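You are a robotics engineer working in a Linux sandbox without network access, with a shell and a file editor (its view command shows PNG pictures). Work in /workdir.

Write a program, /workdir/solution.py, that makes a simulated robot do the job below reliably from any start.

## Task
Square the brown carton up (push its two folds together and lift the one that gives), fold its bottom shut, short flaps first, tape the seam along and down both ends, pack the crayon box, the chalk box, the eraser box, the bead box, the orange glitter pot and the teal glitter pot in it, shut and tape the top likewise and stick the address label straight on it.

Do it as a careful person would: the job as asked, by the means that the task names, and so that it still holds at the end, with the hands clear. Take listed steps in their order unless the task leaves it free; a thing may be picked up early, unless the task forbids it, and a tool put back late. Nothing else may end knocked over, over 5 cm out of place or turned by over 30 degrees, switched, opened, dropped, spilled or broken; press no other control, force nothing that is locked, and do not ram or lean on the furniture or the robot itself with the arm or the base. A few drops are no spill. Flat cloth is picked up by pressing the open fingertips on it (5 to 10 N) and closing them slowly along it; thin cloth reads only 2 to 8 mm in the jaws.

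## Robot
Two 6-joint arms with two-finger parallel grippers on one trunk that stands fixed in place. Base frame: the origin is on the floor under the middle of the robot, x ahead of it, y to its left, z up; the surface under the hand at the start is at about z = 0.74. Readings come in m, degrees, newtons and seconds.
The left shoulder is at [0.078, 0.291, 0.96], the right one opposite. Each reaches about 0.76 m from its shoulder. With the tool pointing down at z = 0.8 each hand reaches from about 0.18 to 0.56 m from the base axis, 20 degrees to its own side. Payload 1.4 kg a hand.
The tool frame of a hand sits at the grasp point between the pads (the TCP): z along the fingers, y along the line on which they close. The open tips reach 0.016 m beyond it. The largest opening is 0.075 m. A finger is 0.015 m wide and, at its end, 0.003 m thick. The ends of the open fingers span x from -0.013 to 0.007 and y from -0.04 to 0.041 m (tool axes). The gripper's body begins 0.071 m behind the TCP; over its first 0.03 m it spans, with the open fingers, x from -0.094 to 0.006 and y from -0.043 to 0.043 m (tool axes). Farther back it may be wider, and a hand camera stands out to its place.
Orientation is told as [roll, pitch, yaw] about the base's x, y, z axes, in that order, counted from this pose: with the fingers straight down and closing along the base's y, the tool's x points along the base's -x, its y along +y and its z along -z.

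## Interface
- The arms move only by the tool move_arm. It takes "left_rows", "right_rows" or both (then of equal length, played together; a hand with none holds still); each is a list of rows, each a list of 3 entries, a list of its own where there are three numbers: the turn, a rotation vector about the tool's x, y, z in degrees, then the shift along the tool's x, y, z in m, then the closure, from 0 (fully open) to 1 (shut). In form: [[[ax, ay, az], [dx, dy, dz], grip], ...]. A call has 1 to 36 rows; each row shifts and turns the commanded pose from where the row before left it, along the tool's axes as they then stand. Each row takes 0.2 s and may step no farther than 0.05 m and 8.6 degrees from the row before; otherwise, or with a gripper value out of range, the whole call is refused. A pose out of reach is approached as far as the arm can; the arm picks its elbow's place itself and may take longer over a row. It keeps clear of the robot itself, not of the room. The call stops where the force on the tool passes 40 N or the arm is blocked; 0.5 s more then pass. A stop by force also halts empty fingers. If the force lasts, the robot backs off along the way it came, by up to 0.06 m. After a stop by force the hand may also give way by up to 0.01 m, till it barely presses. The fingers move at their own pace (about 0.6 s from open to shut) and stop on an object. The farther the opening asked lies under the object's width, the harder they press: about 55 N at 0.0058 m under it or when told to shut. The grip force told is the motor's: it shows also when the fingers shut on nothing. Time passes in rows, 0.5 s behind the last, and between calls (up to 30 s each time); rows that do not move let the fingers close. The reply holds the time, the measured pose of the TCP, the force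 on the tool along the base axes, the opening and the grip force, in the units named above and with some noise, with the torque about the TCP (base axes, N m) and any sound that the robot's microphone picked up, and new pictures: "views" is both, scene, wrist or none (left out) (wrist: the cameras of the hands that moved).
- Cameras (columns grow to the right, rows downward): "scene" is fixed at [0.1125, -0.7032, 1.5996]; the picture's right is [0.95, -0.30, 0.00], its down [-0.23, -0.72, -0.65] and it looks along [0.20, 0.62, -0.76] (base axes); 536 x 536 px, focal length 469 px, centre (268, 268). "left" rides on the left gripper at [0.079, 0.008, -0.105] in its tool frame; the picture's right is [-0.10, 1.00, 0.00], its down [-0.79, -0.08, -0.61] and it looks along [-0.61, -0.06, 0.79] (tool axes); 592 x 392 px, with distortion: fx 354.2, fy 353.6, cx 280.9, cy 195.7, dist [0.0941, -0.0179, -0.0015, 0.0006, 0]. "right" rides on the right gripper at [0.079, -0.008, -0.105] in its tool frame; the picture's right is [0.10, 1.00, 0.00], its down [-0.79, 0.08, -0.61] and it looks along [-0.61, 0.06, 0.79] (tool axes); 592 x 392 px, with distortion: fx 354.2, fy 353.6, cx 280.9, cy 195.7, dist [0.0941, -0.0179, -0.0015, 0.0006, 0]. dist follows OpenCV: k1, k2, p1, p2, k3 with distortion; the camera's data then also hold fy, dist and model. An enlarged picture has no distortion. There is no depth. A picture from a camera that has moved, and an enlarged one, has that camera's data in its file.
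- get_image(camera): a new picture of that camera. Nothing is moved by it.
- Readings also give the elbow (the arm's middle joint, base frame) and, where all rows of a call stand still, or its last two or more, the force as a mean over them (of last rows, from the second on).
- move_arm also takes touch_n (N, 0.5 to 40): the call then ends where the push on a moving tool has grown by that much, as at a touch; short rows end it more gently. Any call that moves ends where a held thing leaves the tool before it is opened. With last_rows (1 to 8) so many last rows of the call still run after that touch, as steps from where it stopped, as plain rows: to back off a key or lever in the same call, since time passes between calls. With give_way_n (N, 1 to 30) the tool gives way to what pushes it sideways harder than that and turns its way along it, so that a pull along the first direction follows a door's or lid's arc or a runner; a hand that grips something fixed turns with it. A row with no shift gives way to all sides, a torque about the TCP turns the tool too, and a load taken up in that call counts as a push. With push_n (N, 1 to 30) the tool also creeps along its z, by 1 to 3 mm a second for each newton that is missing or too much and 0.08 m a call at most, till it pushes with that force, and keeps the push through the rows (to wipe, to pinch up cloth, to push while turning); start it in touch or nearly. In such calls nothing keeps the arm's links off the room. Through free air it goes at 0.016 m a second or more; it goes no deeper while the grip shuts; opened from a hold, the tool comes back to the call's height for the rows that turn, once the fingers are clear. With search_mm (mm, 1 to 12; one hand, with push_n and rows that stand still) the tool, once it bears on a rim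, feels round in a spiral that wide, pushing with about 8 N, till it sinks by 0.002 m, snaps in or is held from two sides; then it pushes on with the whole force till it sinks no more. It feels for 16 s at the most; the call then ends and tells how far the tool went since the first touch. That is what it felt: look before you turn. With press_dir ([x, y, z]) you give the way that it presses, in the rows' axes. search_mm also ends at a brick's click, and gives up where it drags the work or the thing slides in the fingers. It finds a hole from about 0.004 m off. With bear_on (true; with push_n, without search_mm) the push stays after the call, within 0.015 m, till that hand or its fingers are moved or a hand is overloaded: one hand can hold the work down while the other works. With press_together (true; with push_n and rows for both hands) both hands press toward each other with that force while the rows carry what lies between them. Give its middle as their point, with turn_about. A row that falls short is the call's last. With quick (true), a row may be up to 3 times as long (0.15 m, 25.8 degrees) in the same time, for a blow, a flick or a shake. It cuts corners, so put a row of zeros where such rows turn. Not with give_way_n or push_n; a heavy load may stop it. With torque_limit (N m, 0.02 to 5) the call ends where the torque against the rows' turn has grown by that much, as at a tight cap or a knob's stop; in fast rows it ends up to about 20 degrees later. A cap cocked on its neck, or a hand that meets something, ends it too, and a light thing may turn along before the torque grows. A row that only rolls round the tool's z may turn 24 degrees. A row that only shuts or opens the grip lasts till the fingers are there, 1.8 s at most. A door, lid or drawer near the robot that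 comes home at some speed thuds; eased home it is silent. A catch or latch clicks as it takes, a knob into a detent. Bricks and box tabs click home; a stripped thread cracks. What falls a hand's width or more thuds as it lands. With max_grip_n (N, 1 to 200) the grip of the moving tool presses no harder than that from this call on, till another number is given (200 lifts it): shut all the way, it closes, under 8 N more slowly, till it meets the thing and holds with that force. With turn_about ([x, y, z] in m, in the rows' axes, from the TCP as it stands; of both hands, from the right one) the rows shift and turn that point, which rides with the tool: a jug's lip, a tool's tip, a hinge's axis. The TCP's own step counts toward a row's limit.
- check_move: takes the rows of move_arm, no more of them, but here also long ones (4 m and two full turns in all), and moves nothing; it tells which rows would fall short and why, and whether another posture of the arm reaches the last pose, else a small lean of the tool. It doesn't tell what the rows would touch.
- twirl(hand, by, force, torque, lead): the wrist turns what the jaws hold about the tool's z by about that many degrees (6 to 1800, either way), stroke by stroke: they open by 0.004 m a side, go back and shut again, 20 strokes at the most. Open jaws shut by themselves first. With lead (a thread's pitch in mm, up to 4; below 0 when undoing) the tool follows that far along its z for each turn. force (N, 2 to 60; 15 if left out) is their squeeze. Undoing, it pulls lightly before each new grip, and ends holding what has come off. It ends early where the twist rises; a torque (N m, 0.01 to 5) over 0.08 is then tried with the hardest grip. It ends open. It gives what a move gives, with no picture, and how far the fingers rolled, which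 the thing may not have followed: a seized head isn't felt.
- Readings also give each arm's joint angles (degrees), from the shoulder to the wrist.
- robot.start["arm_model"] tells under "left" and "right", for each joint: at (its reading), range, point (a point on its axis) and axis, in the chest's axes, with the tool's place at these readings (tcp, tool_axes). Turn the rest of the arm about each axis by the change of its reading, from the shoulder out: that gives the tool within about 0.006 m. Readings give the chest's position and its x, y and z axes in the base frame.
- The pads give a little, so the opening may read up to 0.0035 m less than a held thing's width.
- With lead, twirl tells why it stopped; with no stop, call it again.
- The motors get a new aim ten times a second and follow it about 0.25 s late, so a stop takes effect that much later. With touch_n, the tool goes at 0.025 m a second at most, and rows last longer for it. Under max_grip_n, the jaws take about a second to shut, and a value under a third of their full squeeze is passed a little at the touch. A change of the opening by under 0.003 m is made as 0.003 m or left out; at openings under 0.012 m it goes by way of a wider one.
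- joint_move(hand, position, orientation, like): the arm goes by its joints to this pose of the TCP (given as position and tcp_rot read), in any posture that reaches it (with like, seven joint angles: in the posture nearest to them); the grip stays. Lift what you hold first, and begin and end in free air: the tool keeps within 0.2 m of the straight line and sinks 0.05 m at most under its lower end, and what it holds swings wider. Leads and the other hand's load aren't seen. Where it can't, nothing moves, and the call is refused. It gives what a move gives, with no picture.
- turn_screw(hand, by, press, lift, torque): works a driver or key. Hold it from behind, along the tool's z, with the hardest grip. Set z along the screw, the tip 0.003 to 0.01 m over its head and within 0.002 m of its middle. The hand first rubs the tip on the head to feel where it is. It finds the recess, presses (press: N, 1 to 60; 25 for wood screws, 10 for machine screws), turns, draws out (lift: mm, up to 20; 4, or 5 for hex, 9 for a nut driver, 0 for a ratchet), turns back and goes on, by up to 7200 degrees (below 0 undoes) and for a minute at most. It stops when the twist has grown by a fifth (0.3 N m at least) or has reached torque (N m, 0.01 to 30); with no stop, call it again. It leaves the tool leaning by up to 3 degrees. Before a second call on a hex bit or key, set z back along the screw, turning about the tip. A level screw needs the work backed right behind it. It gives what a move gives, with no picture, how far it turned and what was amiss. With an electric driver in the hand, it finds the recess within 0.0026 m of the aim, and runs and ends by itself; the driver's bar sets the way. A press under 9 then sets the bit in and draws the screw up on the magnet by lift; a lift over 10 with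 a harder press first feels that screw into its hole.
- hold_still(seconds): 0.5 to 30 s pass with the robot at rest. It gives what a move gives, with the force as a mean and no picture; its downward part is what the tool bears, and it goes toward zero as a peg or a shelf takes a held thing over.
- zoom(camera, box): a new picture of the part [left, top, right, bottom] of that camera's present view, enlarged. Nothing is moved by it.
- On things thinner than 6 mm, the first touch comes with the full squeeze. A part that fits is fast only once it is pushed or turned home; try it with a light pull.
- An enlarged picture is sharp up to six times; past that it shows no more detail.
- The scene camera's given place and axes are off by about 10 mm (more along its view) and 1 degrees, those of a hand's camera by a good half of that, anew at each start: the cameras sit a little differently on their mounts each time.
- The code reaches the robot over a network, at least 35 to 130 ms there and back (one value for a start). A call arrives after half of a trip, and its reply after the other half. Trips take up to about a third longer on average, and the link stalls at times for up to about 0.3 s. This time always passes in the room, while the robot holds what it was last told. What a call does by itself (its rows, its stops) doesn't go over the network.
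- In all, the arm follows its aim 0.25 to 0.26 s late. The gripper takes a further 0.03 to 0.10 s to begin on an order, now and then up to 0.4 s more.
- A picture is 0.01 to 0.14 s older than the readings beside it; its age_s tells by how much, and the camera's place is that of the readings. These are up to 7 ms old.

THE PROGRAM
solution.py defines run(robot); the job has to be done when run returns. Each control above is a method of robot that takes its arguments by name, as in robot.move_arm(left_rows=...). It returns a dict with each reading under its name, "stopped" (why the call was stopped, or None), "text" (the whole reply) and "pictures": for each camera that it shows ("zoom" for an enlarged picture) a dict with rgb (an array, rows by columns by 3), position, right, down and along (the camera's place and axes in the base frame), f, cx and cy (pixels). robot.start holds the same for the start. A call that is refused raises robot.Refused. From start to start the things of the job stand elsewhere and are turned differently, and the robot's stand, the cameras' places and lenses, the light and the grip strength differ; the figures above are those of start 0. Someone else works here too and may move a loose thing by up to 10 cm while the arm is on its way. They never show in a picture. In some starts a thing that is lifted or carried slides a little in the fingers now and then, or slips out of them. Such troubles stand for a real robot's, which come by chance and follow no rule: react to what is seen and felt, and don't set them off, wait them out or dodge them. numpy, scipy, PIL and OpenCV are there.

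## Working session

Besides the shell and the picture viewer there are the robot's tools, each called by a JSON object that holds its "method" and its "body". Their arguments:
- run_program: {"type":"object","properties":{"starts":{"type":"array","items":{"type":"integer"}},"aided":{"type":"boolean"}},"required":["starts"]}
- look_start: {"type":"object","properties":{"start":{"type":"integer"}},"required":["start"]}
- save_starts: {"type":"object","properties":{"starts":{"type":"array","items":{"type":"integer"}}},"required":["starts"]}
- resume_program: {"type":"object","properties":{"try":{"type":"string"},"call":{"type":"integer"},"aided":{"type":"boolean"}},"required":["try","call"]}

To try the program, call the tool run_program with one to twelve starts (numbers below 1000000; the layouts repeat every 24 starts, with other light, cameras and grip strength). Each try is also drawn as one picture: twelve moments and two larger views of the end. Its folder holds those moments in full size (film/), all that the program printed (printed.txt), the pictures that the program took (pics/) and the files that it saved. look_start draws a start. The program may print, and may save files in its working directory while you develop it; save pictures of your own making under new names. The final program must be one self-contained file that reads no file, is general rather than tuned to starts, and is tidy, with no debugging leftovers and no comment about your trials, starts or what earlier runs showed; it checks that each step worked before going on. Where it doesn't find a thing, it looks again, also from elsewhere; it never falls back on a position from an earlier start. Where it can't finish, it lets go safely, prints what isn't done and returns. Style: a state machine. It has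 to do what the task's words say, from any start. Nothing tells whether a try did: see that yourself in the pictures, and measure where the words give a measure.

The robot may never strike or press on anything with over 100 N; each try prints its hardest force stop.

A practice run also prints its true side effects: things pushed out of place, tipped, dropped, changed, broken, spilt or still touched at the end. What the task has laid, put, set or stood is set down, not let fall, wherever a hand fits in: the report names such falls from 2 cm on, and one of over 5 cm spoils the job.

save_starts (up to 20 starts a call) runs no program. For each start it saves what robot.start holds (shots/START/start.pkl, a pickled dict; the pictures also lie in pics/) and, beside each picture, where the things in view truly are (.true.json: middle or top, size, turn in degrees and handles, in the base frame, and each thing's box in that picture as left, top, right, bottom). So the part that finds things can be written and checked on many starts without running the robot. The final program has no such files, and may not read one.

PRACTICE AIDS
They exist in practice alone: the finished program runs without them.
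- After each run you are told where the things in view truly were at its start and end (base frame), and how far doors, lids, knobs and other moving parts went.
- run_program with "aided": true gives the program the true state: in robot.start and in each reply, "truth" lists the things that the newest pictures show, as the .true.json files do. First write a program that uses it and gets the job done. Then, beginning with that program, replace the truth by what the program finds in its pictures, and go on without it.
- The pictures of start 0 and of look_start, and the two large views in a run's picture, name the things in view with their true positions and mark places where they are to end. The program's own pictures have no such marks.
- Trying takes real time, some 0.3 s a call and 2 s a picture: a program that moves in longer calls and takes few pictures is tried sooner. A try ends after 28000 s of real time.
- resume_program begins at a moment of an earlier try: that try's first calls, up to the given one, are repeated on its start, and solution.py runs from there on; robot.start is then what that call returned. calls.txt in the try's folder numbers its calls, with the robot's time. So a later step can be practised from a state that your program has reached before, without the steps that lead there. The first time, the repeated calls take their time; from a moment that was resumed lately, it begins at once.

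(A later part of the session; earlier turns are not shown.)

```bash
cd /workdir && cat > tmp/t.py <<'E'
import sys; sys.path.insert(0,'/workdir/dev')
from off import *
log=print
ints=lambda v: np.round(v).astype(int)
exec(open('/workdir/dev/fold.py').read())
b=fake_body()
for low in (OPEN,SHUT):
    S=standing(.48,-.02,-55,lower=low)
    keys = pinch_keys(0, 0, 25, 50) + press_keys(50, 125)
    hold, W = best_hold(b, 'right', FAR, keys, [S]); q = b.right.angles(stack(W))
    for lean in (0,-12):
      for hold in [(u,k,f) for u,k in ((0,-20),(0,0),(0,20),(0,40),(.03,30),(.03,45)) for f in (1,-1)]:
        P=[astride(S,NEAR,hold,0,lean,.045,r,True) for r in (.09,.045)]; ql=b.left.angles(stack(P))
        if room_in_joints(ql[1])<-15: continue
        print(lean,hold,ints(room_in_joints(ql)),ints(ql[1]),'flaps',ints(1000*b.clearance('left',ql,[S.flap(LEFT),S.flap(RIGHT)],width=.045)),'partner',ints([1000*b.clearance('left',ql[1:],[],partner=x,width=0)[0] for x in q[[1,3,4,5,7]]]))
E
python3 tmp/t.py
```

```text
  right F (0.01, -25, 1) [10 30 30 32 12 12 12 12 12  5]
0 (0, -20, 1) [-26  -7] [  30   42   50   95   71 -116] flaps [47 51] partner [ 53 -20 -62 -62 -47]
0 (0, 0, 1) [-3  8] [  38   32   67   80   89 -107] flaps [66 26] partner [ 57 -34 -66 -66 -60]
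0 (0, 0, -1) [-13   3] [28 41 53 85 89 63] flaps [66 26] partner [ 62  -8 -62 -62 -37]
0 (0, 20, 1) [ 9 19] [ 47  27  79  69 109 -99] flaps [43  1] partner [ 58 -27 -96 -93 -78]
0 (0, 20, -1) [ 3 15] [ 36  31  68  73 108  70] flaps [66 51] partner [ 59 -37 -63 -63 -58]
0 (0, 40, 1) [17 26] [ 54  28  88  61 129 -92] flaps [17 -5] partner [ 69  17 -57 -58 -35]
0 (0, 40, -1) [13 24] [ 45  26  79  64 128  77] flaps [56 28] partner [ 59 -33 -94 -94 -91]
0 (0.03, 30, 1) [16 18] [  46   27   84   62  118 -100] flaps [ 26 -15] partner [ 48 -27 -84 -82 -63]
0 (0.03, 30, -1) [10 21] [ 36  29  72  67 117  69] flaps [44 24] partner [ 57 -37 -65 -66 -61]
0 (0.03, 45, 1) [22 22] [ 51  29  91  55 134 -96] flaps [ -1 -22] partner [ 55  10 -50 -51 -30]
0 (0.03, 45, -1) [19 29] [ 42  26  82  59 133  73] flaps [38 14] partner [ 54 -37 -81 -82 -78]
-12 (0, -20, 1) [-1 -1] [  28   28   73   76   65 -119] flaps [68 53] partner [ 87  15 -48 -49 -27]
-12 (0, -20, -1) [-6  6] [19 41 58 82 66 52] flaps [50  6] partner [ 88  37 -26 -27  -8]
-12 (0, 0, 1) [10 10] [  37   19   86   61   85 -108] flaps [69 31] partner [ 85   3 -54 -55 -38]
-12 (0, 0, -1) [11 22] [26 27 75 66 83 61] flaps [69 31] partner [ 87  25 -52 -53 -23]
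-12 (0, 20, 1) [19 19] [ 46  17  95  51 107 -99] flaps [50  6] partner [ 82   2 -85 -86 -60]
-12 (0, 20, -1) [23 34] [ 34  19  87  54 103  69] flaps [68 53] partner [ 84   5 -49 -50 -33]
-12 (0, 40, 1) [26 26] [ 54  20 100  45 129 -92] flaps [23  1] partner [ 83  33 -42 -42 -15]
-12 (0, 40, -1) [31 41] [ 44  15  96  47 126  76] flaps [60 33] partner [ 82  -1 -77 -79 -61]
-12 (0.03, 30, 1) [18 18] [  46   18   98   45  116 -100] flaps [ 33 -11] partner [ 76  -1 -85 -85 -54]
-12 (0.03, 30, -1) [29 40] [ 35  18  90  48 113  68] flaps [46 26] partner [ 83   4 -51 -52 -36]
-12 (0.03, 45, 1) [22 22] [ 51  21 102  38 133 -96] flaps [  6 -22] partner [ 74  20 -46 -46 -23]
-12 (0.03, 45, -1) [37 38] [ 41  16  97  41 130  73] flaps [39 17] partner [ 78   0 -70 -72 -55]
  right F (0.02, -20, 1) [26 39 39 33 11 11 11 11 11  6]
0 (0, -20, 1) [0 2] [  30   41   68   78   71 -116] flaps [66 51] partner [ 55 -25 -64 -64 -53]
0 (0, -20, -1) [-7  4] [22 54 52 84 72 55] flaps [43  1] partner [ 69  20 -43 -44 -20]
0 (0, 0, 1) [12 12] [  39   33   82   64   89 -106] flaps [66 26] partner [ 58 -34 -63 -63 -64]
0 (0, 0, -1) [10 20] [28 40 70 68 89 63] flaps [66 26] partner [ 64 -14 -70 -70 -41]
0 (0, 20, 1) [19 19] [ 47  31  91  53 109 -99] flaps [43  1] partner [ 56 -24 -81 -79 -68]
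0 (0, 20, -1) [21 31] [ 36  32  83  57 108  70] flaps [66 51] partner [ 60 -37 -68 -68 -54]
0 (0, 40, 1) [26 27] [ 54  34  97  47 129 -91] flaps [17 -5] partner [ 68  21 -50 -49 -26]
0 (0, 40, -1) [30 39] [ 45  29  92  49 128  77] flaps [56 28] partner [ 59 -32 -95 -94 -88]
0 (0.03, 30, 1) [18 18] [  46   32   94   47  118 -100] flaps [ 26 -15] partner [ 46 -24 -73 -71 -55]
0 (0.03, 30, -1) [28 37] [ 37  31  86  51 117  69] flaps [44 24] partner [ 59 -36 -63 -64 -56]
0 (0.03, 45, 1) [22 22] [ 51  35  99  41 134 -96] flaps [ -1 -22] partner [ 53  14 -48 -47 -28]
0 (0.03, 45, -1) [35 35] [ 43  29  93  43 133  73] flaps [38 14] partner [ 53 -37 -92 -92 -82]
-12 (0, -20, 1) [-1 -1] [  28   30   87   61   65 -119] flaps [68 53] partner [ 87  11 -55 -56 -31]
-12 (0, -20, -1) [13 22] [19 43 72 66 66 52] flaps [50  6] partner [ 88  39 -37 -37 -12]
-12 (0, 0, 1) [10 10] [  37   22   99   45   85 -108] flaps [69 31] partner [ 85   4 -54 -55 -43]
-12 (0, 0, -1) [29 38] [26 29 89 50 83 61] flaps [69 31] partner [ 88  19 -60 -60 -27]
-12 (0, 20, 1) [19 19] [ 46  21 106  35 107 -99] flaps [50  6] partner [ 82   5 -80 -80 -55]
-12 (0, 20, -1) [40 49] [ 34  21 100  38 103  69] flaps [68 53] partner [ 84   4 -53 -54 -31]
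-12 (0, 40, 1) [27 27] [ 54  27 109  29 129 -91] flaps [23  1] partner [ 82  37 -39 -38 -12]
-12 (0, 40, -1) [42 42] [ 44  20 107  31 126  76] flaps [60 33] partner [ 81   1 -83 -85 -62]
-12 (0.03, 30, 1) [18 18] [  46   24  108   29  117 -100] flaps [ 33 -11] partner [ 75   1 -78 -77 -49]
-12 (0.03, 30, -1) [46 50] [ 35  21 102  33 113  68] flaps [46 26] partner [ 83   4 -53 -53 -33]
-12 (0.03, 45, 1) [22 22] [ 51  29 110  23 133 -96] flaps [  6 -22] partner [ 73  24 -46 -45 -17]
-12 (0.03, 45, -1) [38 38] [ 41  21 108  25 130  73] flaps [39 17] partner [ 78  -1 -82 -84 -60]
```

```bash
cd /workdir && cat >> dev/fold.py <<'E'
def cup(C, swing, tilt, width=.05, h=-.015, roll=0):
    """Open fingertips on the two walls that meet at the corner between the near and the right wall."""
    across = vec(cos(C.corner), sin(C.corner), 0)
    y = vec(-sin(swing), cos(swing), 0)
    b, a = np.linalg.solve(np.column_stack([across, -X])[:2], width * y[:2])
    middle = -LONG / 2 * X - SHORT / 2 * across + (a * X + b * across) / 2 - .006 * vec(cos(swing), sin(swing), 0)
    return tip_at(over(C, middle[0], middle[1], h), pointing(C.pose.yaw + swing, tilt, roll))
E
cat > tmp/t.py <<'E'
import sys; sys.path.insert(0,'/workdir/dev')
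from off import *
log=print
ints=lambda v: np.round(v).astype(int)
exec(open('/workdir/dev/fold.py').read())
b=fake_body()
for low in (OPEN,SHUT):
    S=standing(.48,-.02,-55,lower=low); C=standing(.48,-.02,-55,55,lower=low); C=C._replace(pose=level(*C.pose.p,-55+35)); C=C._replace(pose=C.pose.shifted(S.hinge(FAR).p-C.hinge(FAR).p))
    keys = pinch_keys(0, 0, 25, 50) + press_keys(50, 125)
    hold, W = best_hold(b, 'right', FAR, keys, [S]); q = b.right.angles(stack(W))
    for sw in (15,25,40):
      for tilt in (30,45,60,75):
        P=[cup(S,sw,tilt),cup(C,sw-20,tilt)]; P.append(drawn_back(P[1],.04)); ql=b.left.angles(stack(P))
        print(sw,tilt,ints(room_in_joints(ql)),ints(ql[0]),'self',ints(1000*b.clearance('left',ql,[TABLE_TOP],width=.05)),'partner',ints([1000*b.clearance('left',ql[:1],[],partner=x,width=.05)[0] for x in q[[1,3,4,5,7]]]))
E
python3 tmp/t.py
```

```text
  right F (0.01, -25, 1) [10 30 30 32 12 12 12 12 12  5]
15 30 [63 55 48] [ 40  13 111  25  89   1] self [93 17 39] partner [ 79  22 -49 -50 -29]
15 45 [45 53 51] [ 41   4 130   0  89   1] self [80 -4 -6] partner [ 80  58 -12 -12  16]
15 60 [29 43 39] [ 41   0 146 -28  89   1] self [ 77  -7 -38] partner [77 77 18 17 41]
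15 75 [16 33 28] [ 41   9 159 -64  90   1] self [ 24  -1 -36] partner [24 24 24 24 24]
25 30 [62 50 43] [ 43  14 109  26  95  11] self [80 13 38] partner [ 69  16 -61 -62 -35]
25 45 [47 46 44] [ 44   5 128   1  99  11] self [66 -9 -6] partner [ 66  49 -17 -17  10]
25 60 [31 34 30] [ 46   2 144 -27 103   9] self [ 63 -12 -46] partner [63 63 14 14 38]
25 75 [18 23 18] [ 48  10 157 -62 107   5] self [ 21  -6 -43] partner [21 21 21 21 21]
40 30 [58 40 32] [ 46  17 105  30 104  27] self [67 13 38] partner [ 57   6 -75 -75 -44]
40 45 [53 38 37] [ 50   9 122   8 113  26] self [ 51 -11  -6] partner [ 51  37 -28 -27   1]
40 60 [38 23 21] [ 54   6 137 -19 122  22] self [ 47 -14 -49] partner [47 47 10 10 28]
40 75 [26  9  6] [ 57  13 149 -54 130  14] self [ 24  -7 -46] partner [24 24 24 24 24]
  right F (0.02, -20, 1) [26 39 39 33 11 11 11 11 11  6]
15 30 [56 63 62] [ 41  20 119   8  89   1] self [ 75   8 -10] partner [ 78  22 -54 -55 -30]
15 45 [38 53 50] [ 41  15 137 -19  89   1] self [ 73  -4 -30] partner [ 80  56 -10 -10  18]
15 60 [24 40 36] [ 41  19 151 -52  90   1] self [ 30 -10 -38] partner [30 30 20 20 30]
15 75 [-4 20 22] [ 41  36 159 -92  90   1] self [-11 -50 -60] partner [-11 -11 -11 -11 -11]
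25 30 [57 58 58] [ 43  21 118  10  95  11] self [ 75   4 -15] partner [ 69  16 -63 -63 -35]
25 45 [40 46 44] [ 44  16 135 -17  99  11] self [ 66  -9 -36] partner [ 66  47 -14 -14  10]
25 60 [26 34 30] [ 46  19 149 -49 103   9] self [ 25 -14 -46] partner [25 25 17 17 25]
25 75 [ 0 23 17] [ 48  36 157 -88 107   6] self [-20 -43 -60] partner [-20 -20 -20 -20 -20]
40 30 [61 53 47] [ 46  24 114  14 104  27] self [ 64   3 -17] partner [ 56   8 -69 -68 -39]
40 45 [45 38 37] [ 50  19 130 -10 113  26] self [ 51 -11 -39] partner [ 51  35 -20 -20   0]
40 60 [33 23 21] [ 54  21 142 -39 122  23] self [ 25 -15 -49] partner [25 25 14 14 25]
40 75 [12  9  6] [ 58  35 150 -76 130  14] self [-27 -45 -60] partner [-27 -27 -27 -27 -27]
```

```bash
cd /workdir && python3 - <<'E'
s=open('dev/fold.py').read()
a=s.index("    _, L = best_hold(body, 'left', NEAR"); b=s.index("    body.move(right=[(W[3], .5 * F)")
s=s[:a]+'''    opts = np.array([(sw, t) for sw in range(10, 46, 5) for t in range(30, 71, 5)], float)
    e1 = np.min([body.ease('left', stack([cup(S, *o) for o in opts]), [TABLE_TOP], partner=x, width=.05) for x in q[[4, 5]]], 0); k1 = (np.minimum(e1, 20) - .1 * abs(opts[:, 0] - 30)).argmax()
    e0 = body.easiest('left', [[drawn_back(cup(C, *o), d) for d in (.04, 0)] for o in opts], [TABLE_TOP], partner=q[1], width=.05); k0 = (np.minimum(e0, 15) - .1 * abs(opts - opts[k1]).sum(1)).argmax()
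    log('cup', opts[k0], round(e0[k0]), opts[k1], round(e1[k1])); L0, L1 = cup(C, *opts[k0]), cup(S, *opts[k1])
    pinch(body, 'right', W); body.approach('left', L0, closure(.05), .04); body.move(left=L0, speed=.06); dbg('both')
    body.move([L1], [W[2]], speed=.05, spin=20); dbg('square')
'''+s[b:]
s=s.replace("    B = brace(body, 'right', C, FAR); U = C.pose.R[:, 0]\n    body.move(left=[closure(.04)] * 3 + [drawn_back(body.left.aimed, .06)], speed=.1)\n","    body.move(left=drawn_back(body.left.aimed, .04), speed=.1)\n    B = brace(body, 'right', C, FAR); U = C.pose.R[:, 0]\n")
open('dev/fold.py','w').write(s)
E
cat dev/fold.py dev/x40.py > tmp/e.py; dev/b.sh tmp/e.py runs/047_start14/ck_0135_put.pkl
```

```text
resume: runs/047_start14/ck_0135_put.pkl
```

{"method": "resume_program", "body": {"try": "047_start14", "call": 135, "aided": true}}

```text
start 14: the program ran to its end; ended at 260 s after 21 calls; force stops 0; side effects: mailing left is still touched; mailing right bottom is still touched; picture: runs/056_start14/film.png
truly, at the start (base frame, m): brown carton middle [0.458, 0.111, 0.742], turned -97.0 degrees; crayon box middle [0.397, 0.357, 0.75], turned -139.0 degrees; brown carton inside top [0.419, 0.116, 0.818], turned -97.0 degrees; chalk box middle [0.515, 0.395, 0.752], turned -133.0 degrees; eraser box middle [0.652, 0.281, 0.754], turned -88.0 degrees; bead box middle [0.668, 0.488, 0.755], turned 157.0 degrees; orange glitter pot middle [0.612, 0.379, 0.761], turned -89.0 degrees; teal glitter pot middle [0.458, 0.507, 0.761], turned 27.0 degrees; address label middle [0.58, -0.406, 0.815], turned -89.0 degrees; brown carton back bottom flap middle [0.357, -0.027, 0.751], turned to 0.0 degrees (shut 90.0, open 0.0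); brown carton back wall middle [0.44, -0.037, 0.751], turned to 178.0 degrees (shut 90.0, open 0.0); brown carton front bottom flap middle [0.375, 0.122, 0.742], turned to 0.0 degrees (shut 90.0, open 0.0); brown carton left bottom flap middle [0.383, 0.151, 0.748], turned to 0.0 degrees (shut 90.0, open 0.0); brown carton left wall middle [0.462, 0.141, 0.748], turned to 2.0 degrees (shut 90.0, open 0.0); brown carton back top flap middle [0.523, -0.048, 0.751], turned to 0.0 degrees (shut 90.0, open 0.0); brown carton front top flap middle [0.542, 0.101, 0.742], turned to 0.0 degrees (shut 90.0, open 0.0)
truly, at the end (base frame, m): brown carton middle [0.423, -0.06, 0.869], turned -59.0 degrees; crayon box middle [0.397, 0.357, 0.75], turned -139.0 degrees; brown carton inside top [0.486, -0.017, 0.91], turned -59.0 degrees; chalk box middle [0.515, 0.395, 0.752], turned -133.0 degrees; eraser box middle [0.652, 0.281, 0.754], turned -88.0 degrees; bead box middle [0.668, 0.488, 0.755], turned 157.0 degrees; orange glitter pot middle [0.612, 0.379, 0.761], turned -89.0 degrees; teal glitter pot middle [0.458, 0.507, 0.761], turned 27.0 degrees; address label middle [0.58, -0.406, 0.815], turned -89.0 degrees; brown carton right bottom flap middle [0.525, -0.086, 0.953], turned to 26.1 degrees (shut 90.0, open 0.0); brown carton left wall middle [0.428, 0.078, 0.861], turned to 96.4 degrees (shut 90.0, open 0.0); brown carton left bottom flap middle [0.425, 0.083, 0.94], turned to 0.7 degrees (shut 90.0, open 0.0); brown carton front bottom flap middle [0.418, -0.055, 0.953], turned to -1.5 degrees (shut 90.0, open 0.0); brown carton back bottom flap middle [0.546, 0.043, 0.952], turned to -10.3 degrees (shut 90.0, open 0.0); brown carton left top flap middle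 [0.432, 0.073, 0.781], turned to -1.3 degrees (shut 90.0, open 0.0); brown carton back wall middle [0.545, 0.034, 0.87], turned to 83.6 degrees (shut 90.0, open 0.0)
truly, parts that move: brown carton back bottom flap turns from 90 (shut) to 0 (open) degrees: 0 at the start, -10.4 to 0 on the way, -10.3 at the end; brown carton back wall turns from 90 (shut) to 0 (open) degrees: 178 at the start, 83.6 to 178 on the way, 83.6 at the end; brown carton front bottom flap turns from 90 (shut) to 0 (open) degrees: 0 at the start, -1.5 to 0 on the way, -1.5 at the end; brown carton left bottom flap turns from 90 (shut) to 0 (open) degrees: 0 at the start, 0 to 0.7 on the way, 0.7 at the end; brown carton left wall turns from 90 (shut) to 0 (open) degrees: 2 at the start, 2 to 96.4 on the way, 96.4 at the end; brown carton back top flap turns from 90 (shut) to 0 (open) degrees: 0 at the start, 0 to 1.2 on the way, 1.2 at the end; brown carton front top flap turns from 90 (shut) to 0 (open) degrees: 0 at the start, 0 to 0 on the way, 0 at the end; brown carton right bottom flap turns from 90 (shut) to 0 (open) degrees: 0 at the start, -0.7 to 48.7 on the way, 26.1 at the end
```

```bash
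cd /workdir && dev/l.sh 5 0.55
```

```text
/workdir/runs/056_start14
  right F (-0.01, -35, 1) (2,29,41,29,6,4,3,5,3,3)
cup [30. 65.] 18 [30. 70.] 25
#145 t248 both l (375,77,885) e(-3,1,-4) r(1,1,0) f(11,-6,-6) w50 | r (560,-47,935) e(-3,-3,-13) r(-1,2,0) f(-1,-1,3) w2
   #146 both  Kb:-10 Fb:0 Lb:1 Rb:-0 tube (492,32,863) yaw -49 axis (2,1,-100) th 84
#147 t250 square l (375,31,886) e(0,3,-3) r(1,1,0) f(-7,4,6) w50 | r (547,-101,937) e(-2,1,-12) r(-1,2,0) f(-1,-1,4) w2
   #148 square  Kb:-10 Fb:0 Lb:1 Rb:-1 tube (486,-18,864) yaw -54 axis (2,0,-100) th 88
#149 t253 leaned l (377,32,888) e(2,4,-1) r(1,0,1) f(-4,2,4) w50 | r (527,-82,925) e(-3,-8,-8) r(0,2,-1) f(-2,2,2) w2
   #150 leaned  Kb:-10 Fb:0 Lb:1 Rb:49 tube (483,-17,862) yaw -57 th 93
#151 t255 opened l (377,33,886) e(2,4,-2) r(1,0,1) f(-2,0,3) w50 | r (519,-71,917) e(0,-13,-2) r(-3,0,-1) f(-2,3,-5) w36
   #152 opened  Kb:-10 Fb:-1 Lb:1 Rb:43 tube (482,-15,861) yaw -57 th 94
#153 t257 down l (377,33,886) e(2,4,-3) r(1,0,1) f(-3,1,3) w50 | r (532,-73,906) e(17,-20,39) r(-2,-6,-3) f(2,2,-7) w41
   #154 down  Kb:-10 Fb:-1 Lb:1 Rb:41 tube (484,-14,861) yaw -56 th 94
   #156 far  Kb:-10 Fb:-2 Lb:1 Rb:26 tube (484,-13,870) yaw -58 axis (5,-7,-100) th 96
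== far #156 t260 wall 55
end #156 t260 wall 55
```

View /workdir/tmp/m.png

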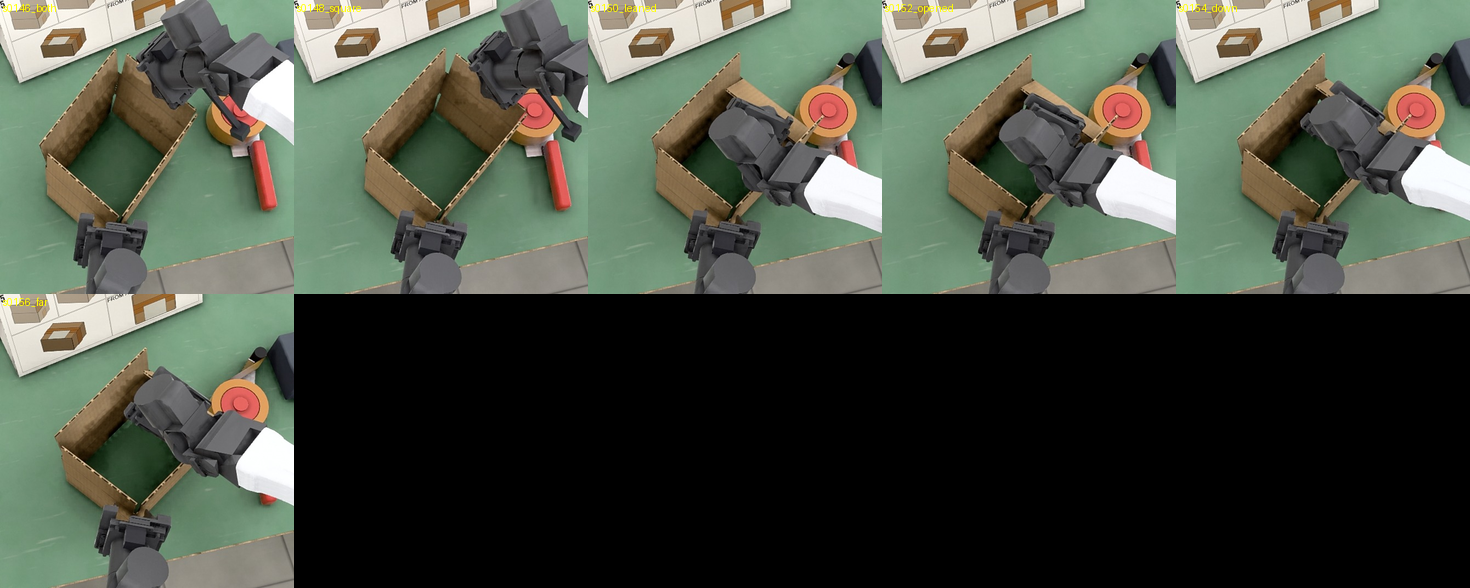

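```bash
cd /workdir && python3 - <<'E'
s=open('dev/fold.py').read()
a=s.index("    body.move([1.2 * U], [(P"); b=s.index("def brace")
s=s[:a]+'''    return hold
def press(body, h, S, side, hold, dbg):
    force = 3.0
    for key in [(53, 47, .018, .048), (58, 44, .036, .054), (68, 40, .04, .058), (80, 32, .04, .058), (92, 25, .04, .058), (108, 25, .04, .056), (125, 30, .04, .056)]:
        body.move(**{h: (astride(S, side, hold, *key), closure(key[2]), force * S.flap_frame(side, 1, key[0]).R[:, 0])}, speed=.04, spin=25)
        arm = body.arms[h]; tip = S.hinge(side).local(arm.tip - arm.pose.R[:, 1] * hold[2] * arm.width / 2)
        reached, radius = angle_of(tip[2], tip[0]), np.hypot(tip[0], tip[2])
        force = np.clip(force + .12 * 1000 * radius * sin(key[0] - reached), 2, 9)
        log('  tip angle %.0f r %.0f force %.1f' % (reached, 1000 * radius, force)); dbg(key[0]); keep(body.look(h), 'w')
'''+s[b:]
open('dev/fold.py','w').write(s)
E
cat > dev/x41.py <<'E'
def experiment(job, body, state):
    C=job.C; mark(body,C)
    def step(tag):
        C=job.C=upright(true_carton(job.C,tag)); mark(body,C); checkpoint(tag); return C
    def dbg(t): arms(t); true_carton(job.C,t)
    if state=='put':
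        S=job.C=standing(.48,-.02,-55); job.hold=first_short(body,C,S,lambda t:0); C=step('leaned'); state='leaned'
    press(body,'right',C,FAR,job.hold,dbg); step('pressed')
E
cat dev/fold.py dev/x41.py > tmp/e.py; dev/b.sh tmp/e.py runs/047_start14/ck_0135_put.pkl
```

```text
resume: runs/047_start14/ck_0135_put.pkl
```

{"method": "resume_program", "body": {"try": "047_start14", "call": 135, "aided": true}}

```text
start 14: the program ran to its end; ended at 262 s after 34 calls; force stops 0; side effects: mailing left is still touched; mailing right bottom is still touched; mailing front bottom is still touched; picture: runs/057_start14/film.png
truly, at the start (base frame, m): brown carton middle [0.458, 0.111, 0.742], turned -97.0 degrees; crayon box middle [0.397, 0.357, 0.75], turned -139.0 degrees; brown carton inside top [0.419, 0.116, 0.818], turned -97.0 degrees; chalk box middle [0.515, 0.395, 0.752], turned -133.0 degrees; eraser box middle [0.652, 0.281, 0.754], turned -88.0 degrees; bead box middle [0.668, 0.488, 0.755], turned 157.0 degrees; orange glitter pot middle [0.612, 0.379, 0.761], turned -89.0 degrees; teal glitter pot middle [0.458, 0.507, 0.761], turned 27.0 degrees; address label middle [0.58, -0.406, 0.815], turned -89.0 degrees; brown carton back bottom flap middle [0.357, -0.027, 0.751], turned to 0.0 degrees (shut 90.0, open 0.0); brown carton back wall middle [0.44, -0.037, 0.751], turned to 178.0 degrees (shut 90.0, open 0.0); brown carton front bottom flap middle [0.375, 0.122, 0.742], turned to 0.0 degrees (shut 90.0, open 0.0); brown carton left bottom flap middle [0.383, 0.151, 0.748], turned to 0.0 degrees (shut 90.0, open 0.0); brown carton left wall middle [0.462, 0.141, 0.748], turned to 2.0 degrees (shut 90.0, open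 0.0); brown carton back top flap middle [0.523, -0.048, 0.751], turned to 0.0 degrees (shut 90.0, open 0.0); brown carton front top flap middle [0.542, 0.101, 0.742], turned to 0.0 degrees (shut 90.0, open 0.0)
truly, at the end (base frame, m): brown carton middle [0.421, -0.064, 0.862], turned -58.0 degrees; crayon box middle [0.397, 0.357, 0.75], turned -139.0 degrees; chalk box middle [0.515, 0.395, 0.752], turned -133.0 degrees; eraser box middle [0.652, 0.281, 0.754], turned -88.0 degrees; bead box middle [0.668, 0.488, 0.755], turned 157.0 degrees; orange glitter pot middle [0.612, 0.379, 0.761], turned -89.0 degrees; teal glitter pot middle [0.458, 0.507, 0.761], turned 27.0 degrees; address label middle [0.58, -0.406, 0.815], turned -89.0 degrees; brown carton right bottom flap middle [0.524, -0.086, 0.931], turned to 43.3 degrees (shut 90.0, open 0.0); brown carton right wall middle [0.54, -0.106, 0.861], turned to 95.6 degrees (shut 90.0, open 0.0); brown carton left wall middle [0.425, 0.074, 0.863], turned to 95.6 degrees (shut 90.0, open 0.0); brown carton left bottom flap middle [0.425, 0.073, 0.943], turned to 0.7 degrees (shut 90.0, open 0.0); brown carton front bottom flap middle [0.421, -0.065, 0.946], turned to -2.2 degrees (shut 90.0, open 0.0); brown carton back bottom flap middle [0.549, 0.034, 0.945], turned to -10.3 degrees (shut 90.0, open 0.0); brown carton back wall middle [0.543, 0.031, 0.862], turned to 84.4 degrees (shut 90.0, open 0.0); brown carton left top flap middle [0.424, 0.075, 0.783], turned to -1.3 degrees (shut 90.0, open 0.0)
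truly, parts that move: brown carton back bottom flap turns from 90 (shut) to 0 (open) degrees: 0 at the start, -10.4 to 0 on the way, -10.3 at the end; brown carton back wall turns from 90 (shut) to 0 (open) degrees: 178 at the start, 84.4 to 178 on the way, 84.4 at the end; brown carton front bottom flap turns from 90 (shut) to 0 (open) degrees: 0 at the start, -3.1 to 0 on the way, -2.2 at the end; brown carton left bottom flap turns from 90 (shut) to 0 (open) degrees: 0 at the start, 0 to 0.7 on the way, 0.7 at the end; brown carton left wall turns from 90 (shut) to 0 (open) degrees: 2 at the start, 2 to 96.3 on the way, 95.6 at the end; brown carton back top flap turns from 90 (shut) to 0 (open) degrees: 0 at the start, 0 to 1.1 on the way, 1.1 at the end; brown carton front top flap turns from 90 (shut) to 0 (open) degrees: 0 at the start, 0 to 0 on the way, 0 at the end; brown carton right bottom flap turns from 90 (shut) to 0 (open) degrees: 0 at the start, -1 to 48.5 on the way, 43.3 at the end
```

```bash
cd /workdir && dev/l.sh 4 0.55 _w
```

```text
/workdir/runs/057_start14
  right F (-0.01, -35, 1) (2,29,41,29,6,4,3,5,3,3)
cup [30. 65.] 18 [30. 70.] 25
   #147 leaned  Kb:-10 Fb:0 Lb:1 Rb:48 tube (482,-19,863) yaw -57 th 92
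== leaned #147 t252 wall 36
  tip angle 51 r 37 force 3.2
#148 t253 53 l (376,30,888) e(1,2,-1) r(1,0,0) f(0,0,2) w50 | r (525,-78,922) e(1,-10,-7) r(-2,0,-1) f(-4,3,-2) w18
   #149 53  Kb:-10 Fb:-1 Lb:1 Rb:45 tube (482,-17,861) yaw -56 th 94
  tip angle 50 r 39 force 3.8
#151 t255 58 l (376,31,888) e(1,3,-1) r(1,0,1) f(1,-1,1) w50 | r (518,-73,917) e(3,-17,-6) r(-2,0,-1) f(-5,4,-2) w36
   #152 58  Kb:-10 Fb:-2 Lb:1 Rb:44 tube (481,-17,861) yaw -57 th 95
  tip angle 52 r 40 force 5.1
#154 t256 68 l (377,32,887) e(2,4,-1) r(1,0,1) f(0,-1,1) w50 | r (514,-70,916) e(6,-23,0) r(-4,-1,-2) f(-4,4,-4) w41
   #155 68  Kb:-10 Fb:-3 Lb:1 Rb:44 tube (480,-16,861) yaw -58 th 96
  tip angle 52 r 40 force 7.4
#157 t257 80 l (378,33,887) e(2,4,-1) r(1,0,1) f(1,-2,1) w50 | r (514,-69,917) e(9,-26,11) r(-6,-3,-3) f(0,4,-10) w41
   #158 80  Kb:-10 Fb:-3 Lb:1 Rb:44 tube (481,-15,861) yaw -58 th 96
  tip angle 51 r 33 force 9.0
#160 t259 92 l (378,33,887) e(2,4,-1) r(1,0,1) f(1,-2,1) w50 | r (519,-72,915) e(15,-31,18) r(-6,-5,-4) f(1,4,-13) w41
   #161 92  Kb:-10 Fb:-3 Lb:1 Rb:44 tube (481,-16,861) yaw -58 th 96
  tip angle 51 r 20 force 9.0
#163 t260 108 l (378,33,888) e(2,4,-1) r(1,0,1) f(1,-1,1) w50 | r (527,-78,906) e(21,-34,25) r(-5,-5,-4) f(3,3,-14) w41
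   #164 108  Kb:-10 Fb:-2 Lb:1 Rb:37 tube (481,-16,861) yaw -58 th 96
  tip angle 48 r 17 force 9.0
#166 t262 125 l (378,32,890) e(3,3,1) r(1,0,1) f(2,-2,0) w50 | r (530,-82,904) e(18,-31,40) r(-5,-6,-4) f(4,1,-12) w41
   #167 125  Kb:-10 Fb:-2 Lb:1 Rb:43 tube (482,-16,862) yaw -58 th 96
   #169 pressed  Kb:-10 Fb:-2 Lb:1 Rb:43 tube (482,-16,862) yaw -57 th 96
== pressed #169 t262 wall 55
end #169 t262 wall 55
```

View /workdir/tmp/m.png

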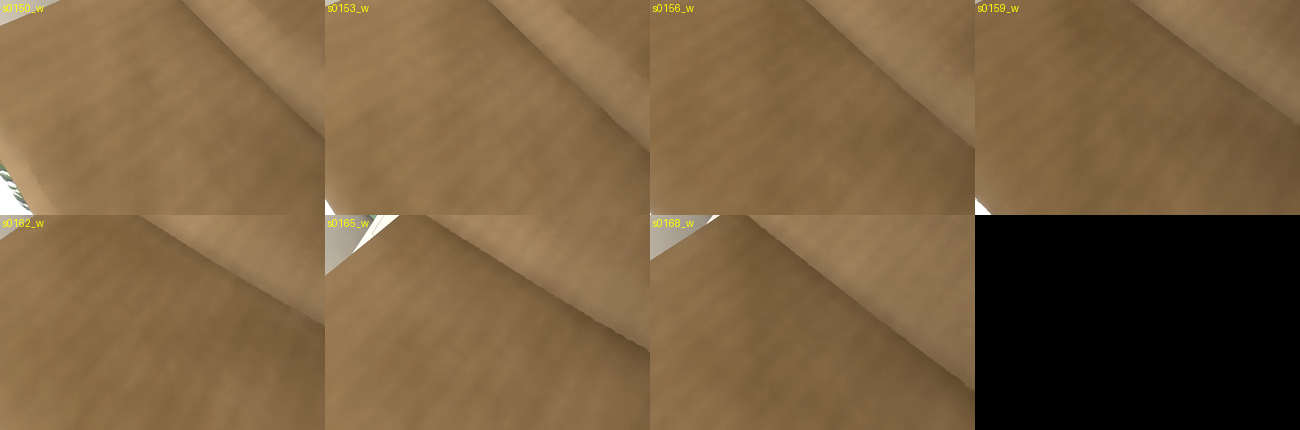

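```bash
cd /workdir
ls runs/053_start14/pics | tail -4; cat > dev/ck.py <<'E'
import sys,zlib,pickle,json,glob; sys.path.insert(0,'/workdir/dev')
from off import *
import lib
def unpack_state(o):
    if isinstance(o, dict): return {k: unpack_state(v) for k, v in o.items()}
    if isinstance(o, list): return [unpack_state(v) for v in o]
    if isinstance(o, tuple):
        if o[0] == '__nt__': return getattr(lib,o[1])(*unpack_state(o[2]))
        if o[0] == '__t__': return tuple(unpack_state(o[1]))
        x = object.__new__(getattr(lib,o[1])); x.__dict__.update(unpack_state(o[2])); return x
    return o
def load(f):
    calls,state,packed,truth=pickle.loads(zlib.decompress(open(f,'rb').read())); j=unpack_state(packed)
    j.body.left,j.body.right=j.body.arms['left'],j.body.arms['right']; j.truth=truth; return j
def picture(png):
    d=json.load(open(png[:-4]+'.json')); d['rgb']=cv2.imread(png)[...,::-1]; return Camera(d)
E
cat > tmp/t.py <<'E'
import sys; sys.path.insert(0,'/workdir/dev')
from ck import *
out=[]
for run,ck,h in (('053','0160_far','right'),('052','0150_left','right'),('052','0150_left','left'),('057','0169_pressed','right')):
    j=load('runs/%s_start14/ck_%s.pkl'%(run,ck)); f=sorted(glob.glob('runs/%s_start14/pics/*zoom*.png'%run)); 
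    f=f[0] if run=='052' else f[-1]; c=picture(f); c=c.placed(j.body.scene_error@c.pose); a=j.body.arms[h]; P=a.pose
    k=2; im=cv2.resize((255*(c.rgb/255.)**.6).astype(np.uint8)[...,::-1],None,fx=k,fy=k,interpolation=cv2.INTER_CUBIC)
    m,r=a.balls(a.q[None])
    for p,rr in zip(m[0][7:],r[7:]):
        u=(c.project(p)+.5)*k; cv2.circle(im,tuple(int(x) for x in u),int(k*c.f[0]*rr/norm(p-c.pose.p)),(0,255,255),1)
    for p in ((-.003,0,.016),(.079,0,-.105),(.006,0,-.071),(-.094,0,-.071),(-.044,0,-.1663)):
        u=(c.project(P@vec(*p))+.5)*k; cv2.circle(im,tuple(int(x) for x in u),3,(0,0,255),-1)
    u=(c.project(P@vec(-.01,0,-.08))*k).astype(int); im=cv2.copyMakeBorder(im,300,300,300,300,0); out.append(im[u[1]:u[1]+600,u[0]:u[0]+600])
cv2.imwrite('tmp/m.png',np.vstack([np.hstack(out[:2]),np.hstack(out[2:])]))
E
cat src/*.py > tmp/lib.py; python3 tmp/t.py
```

```text
201_zoom.json
201_zoom.png
204_zoom.json
204_zoom.png
```

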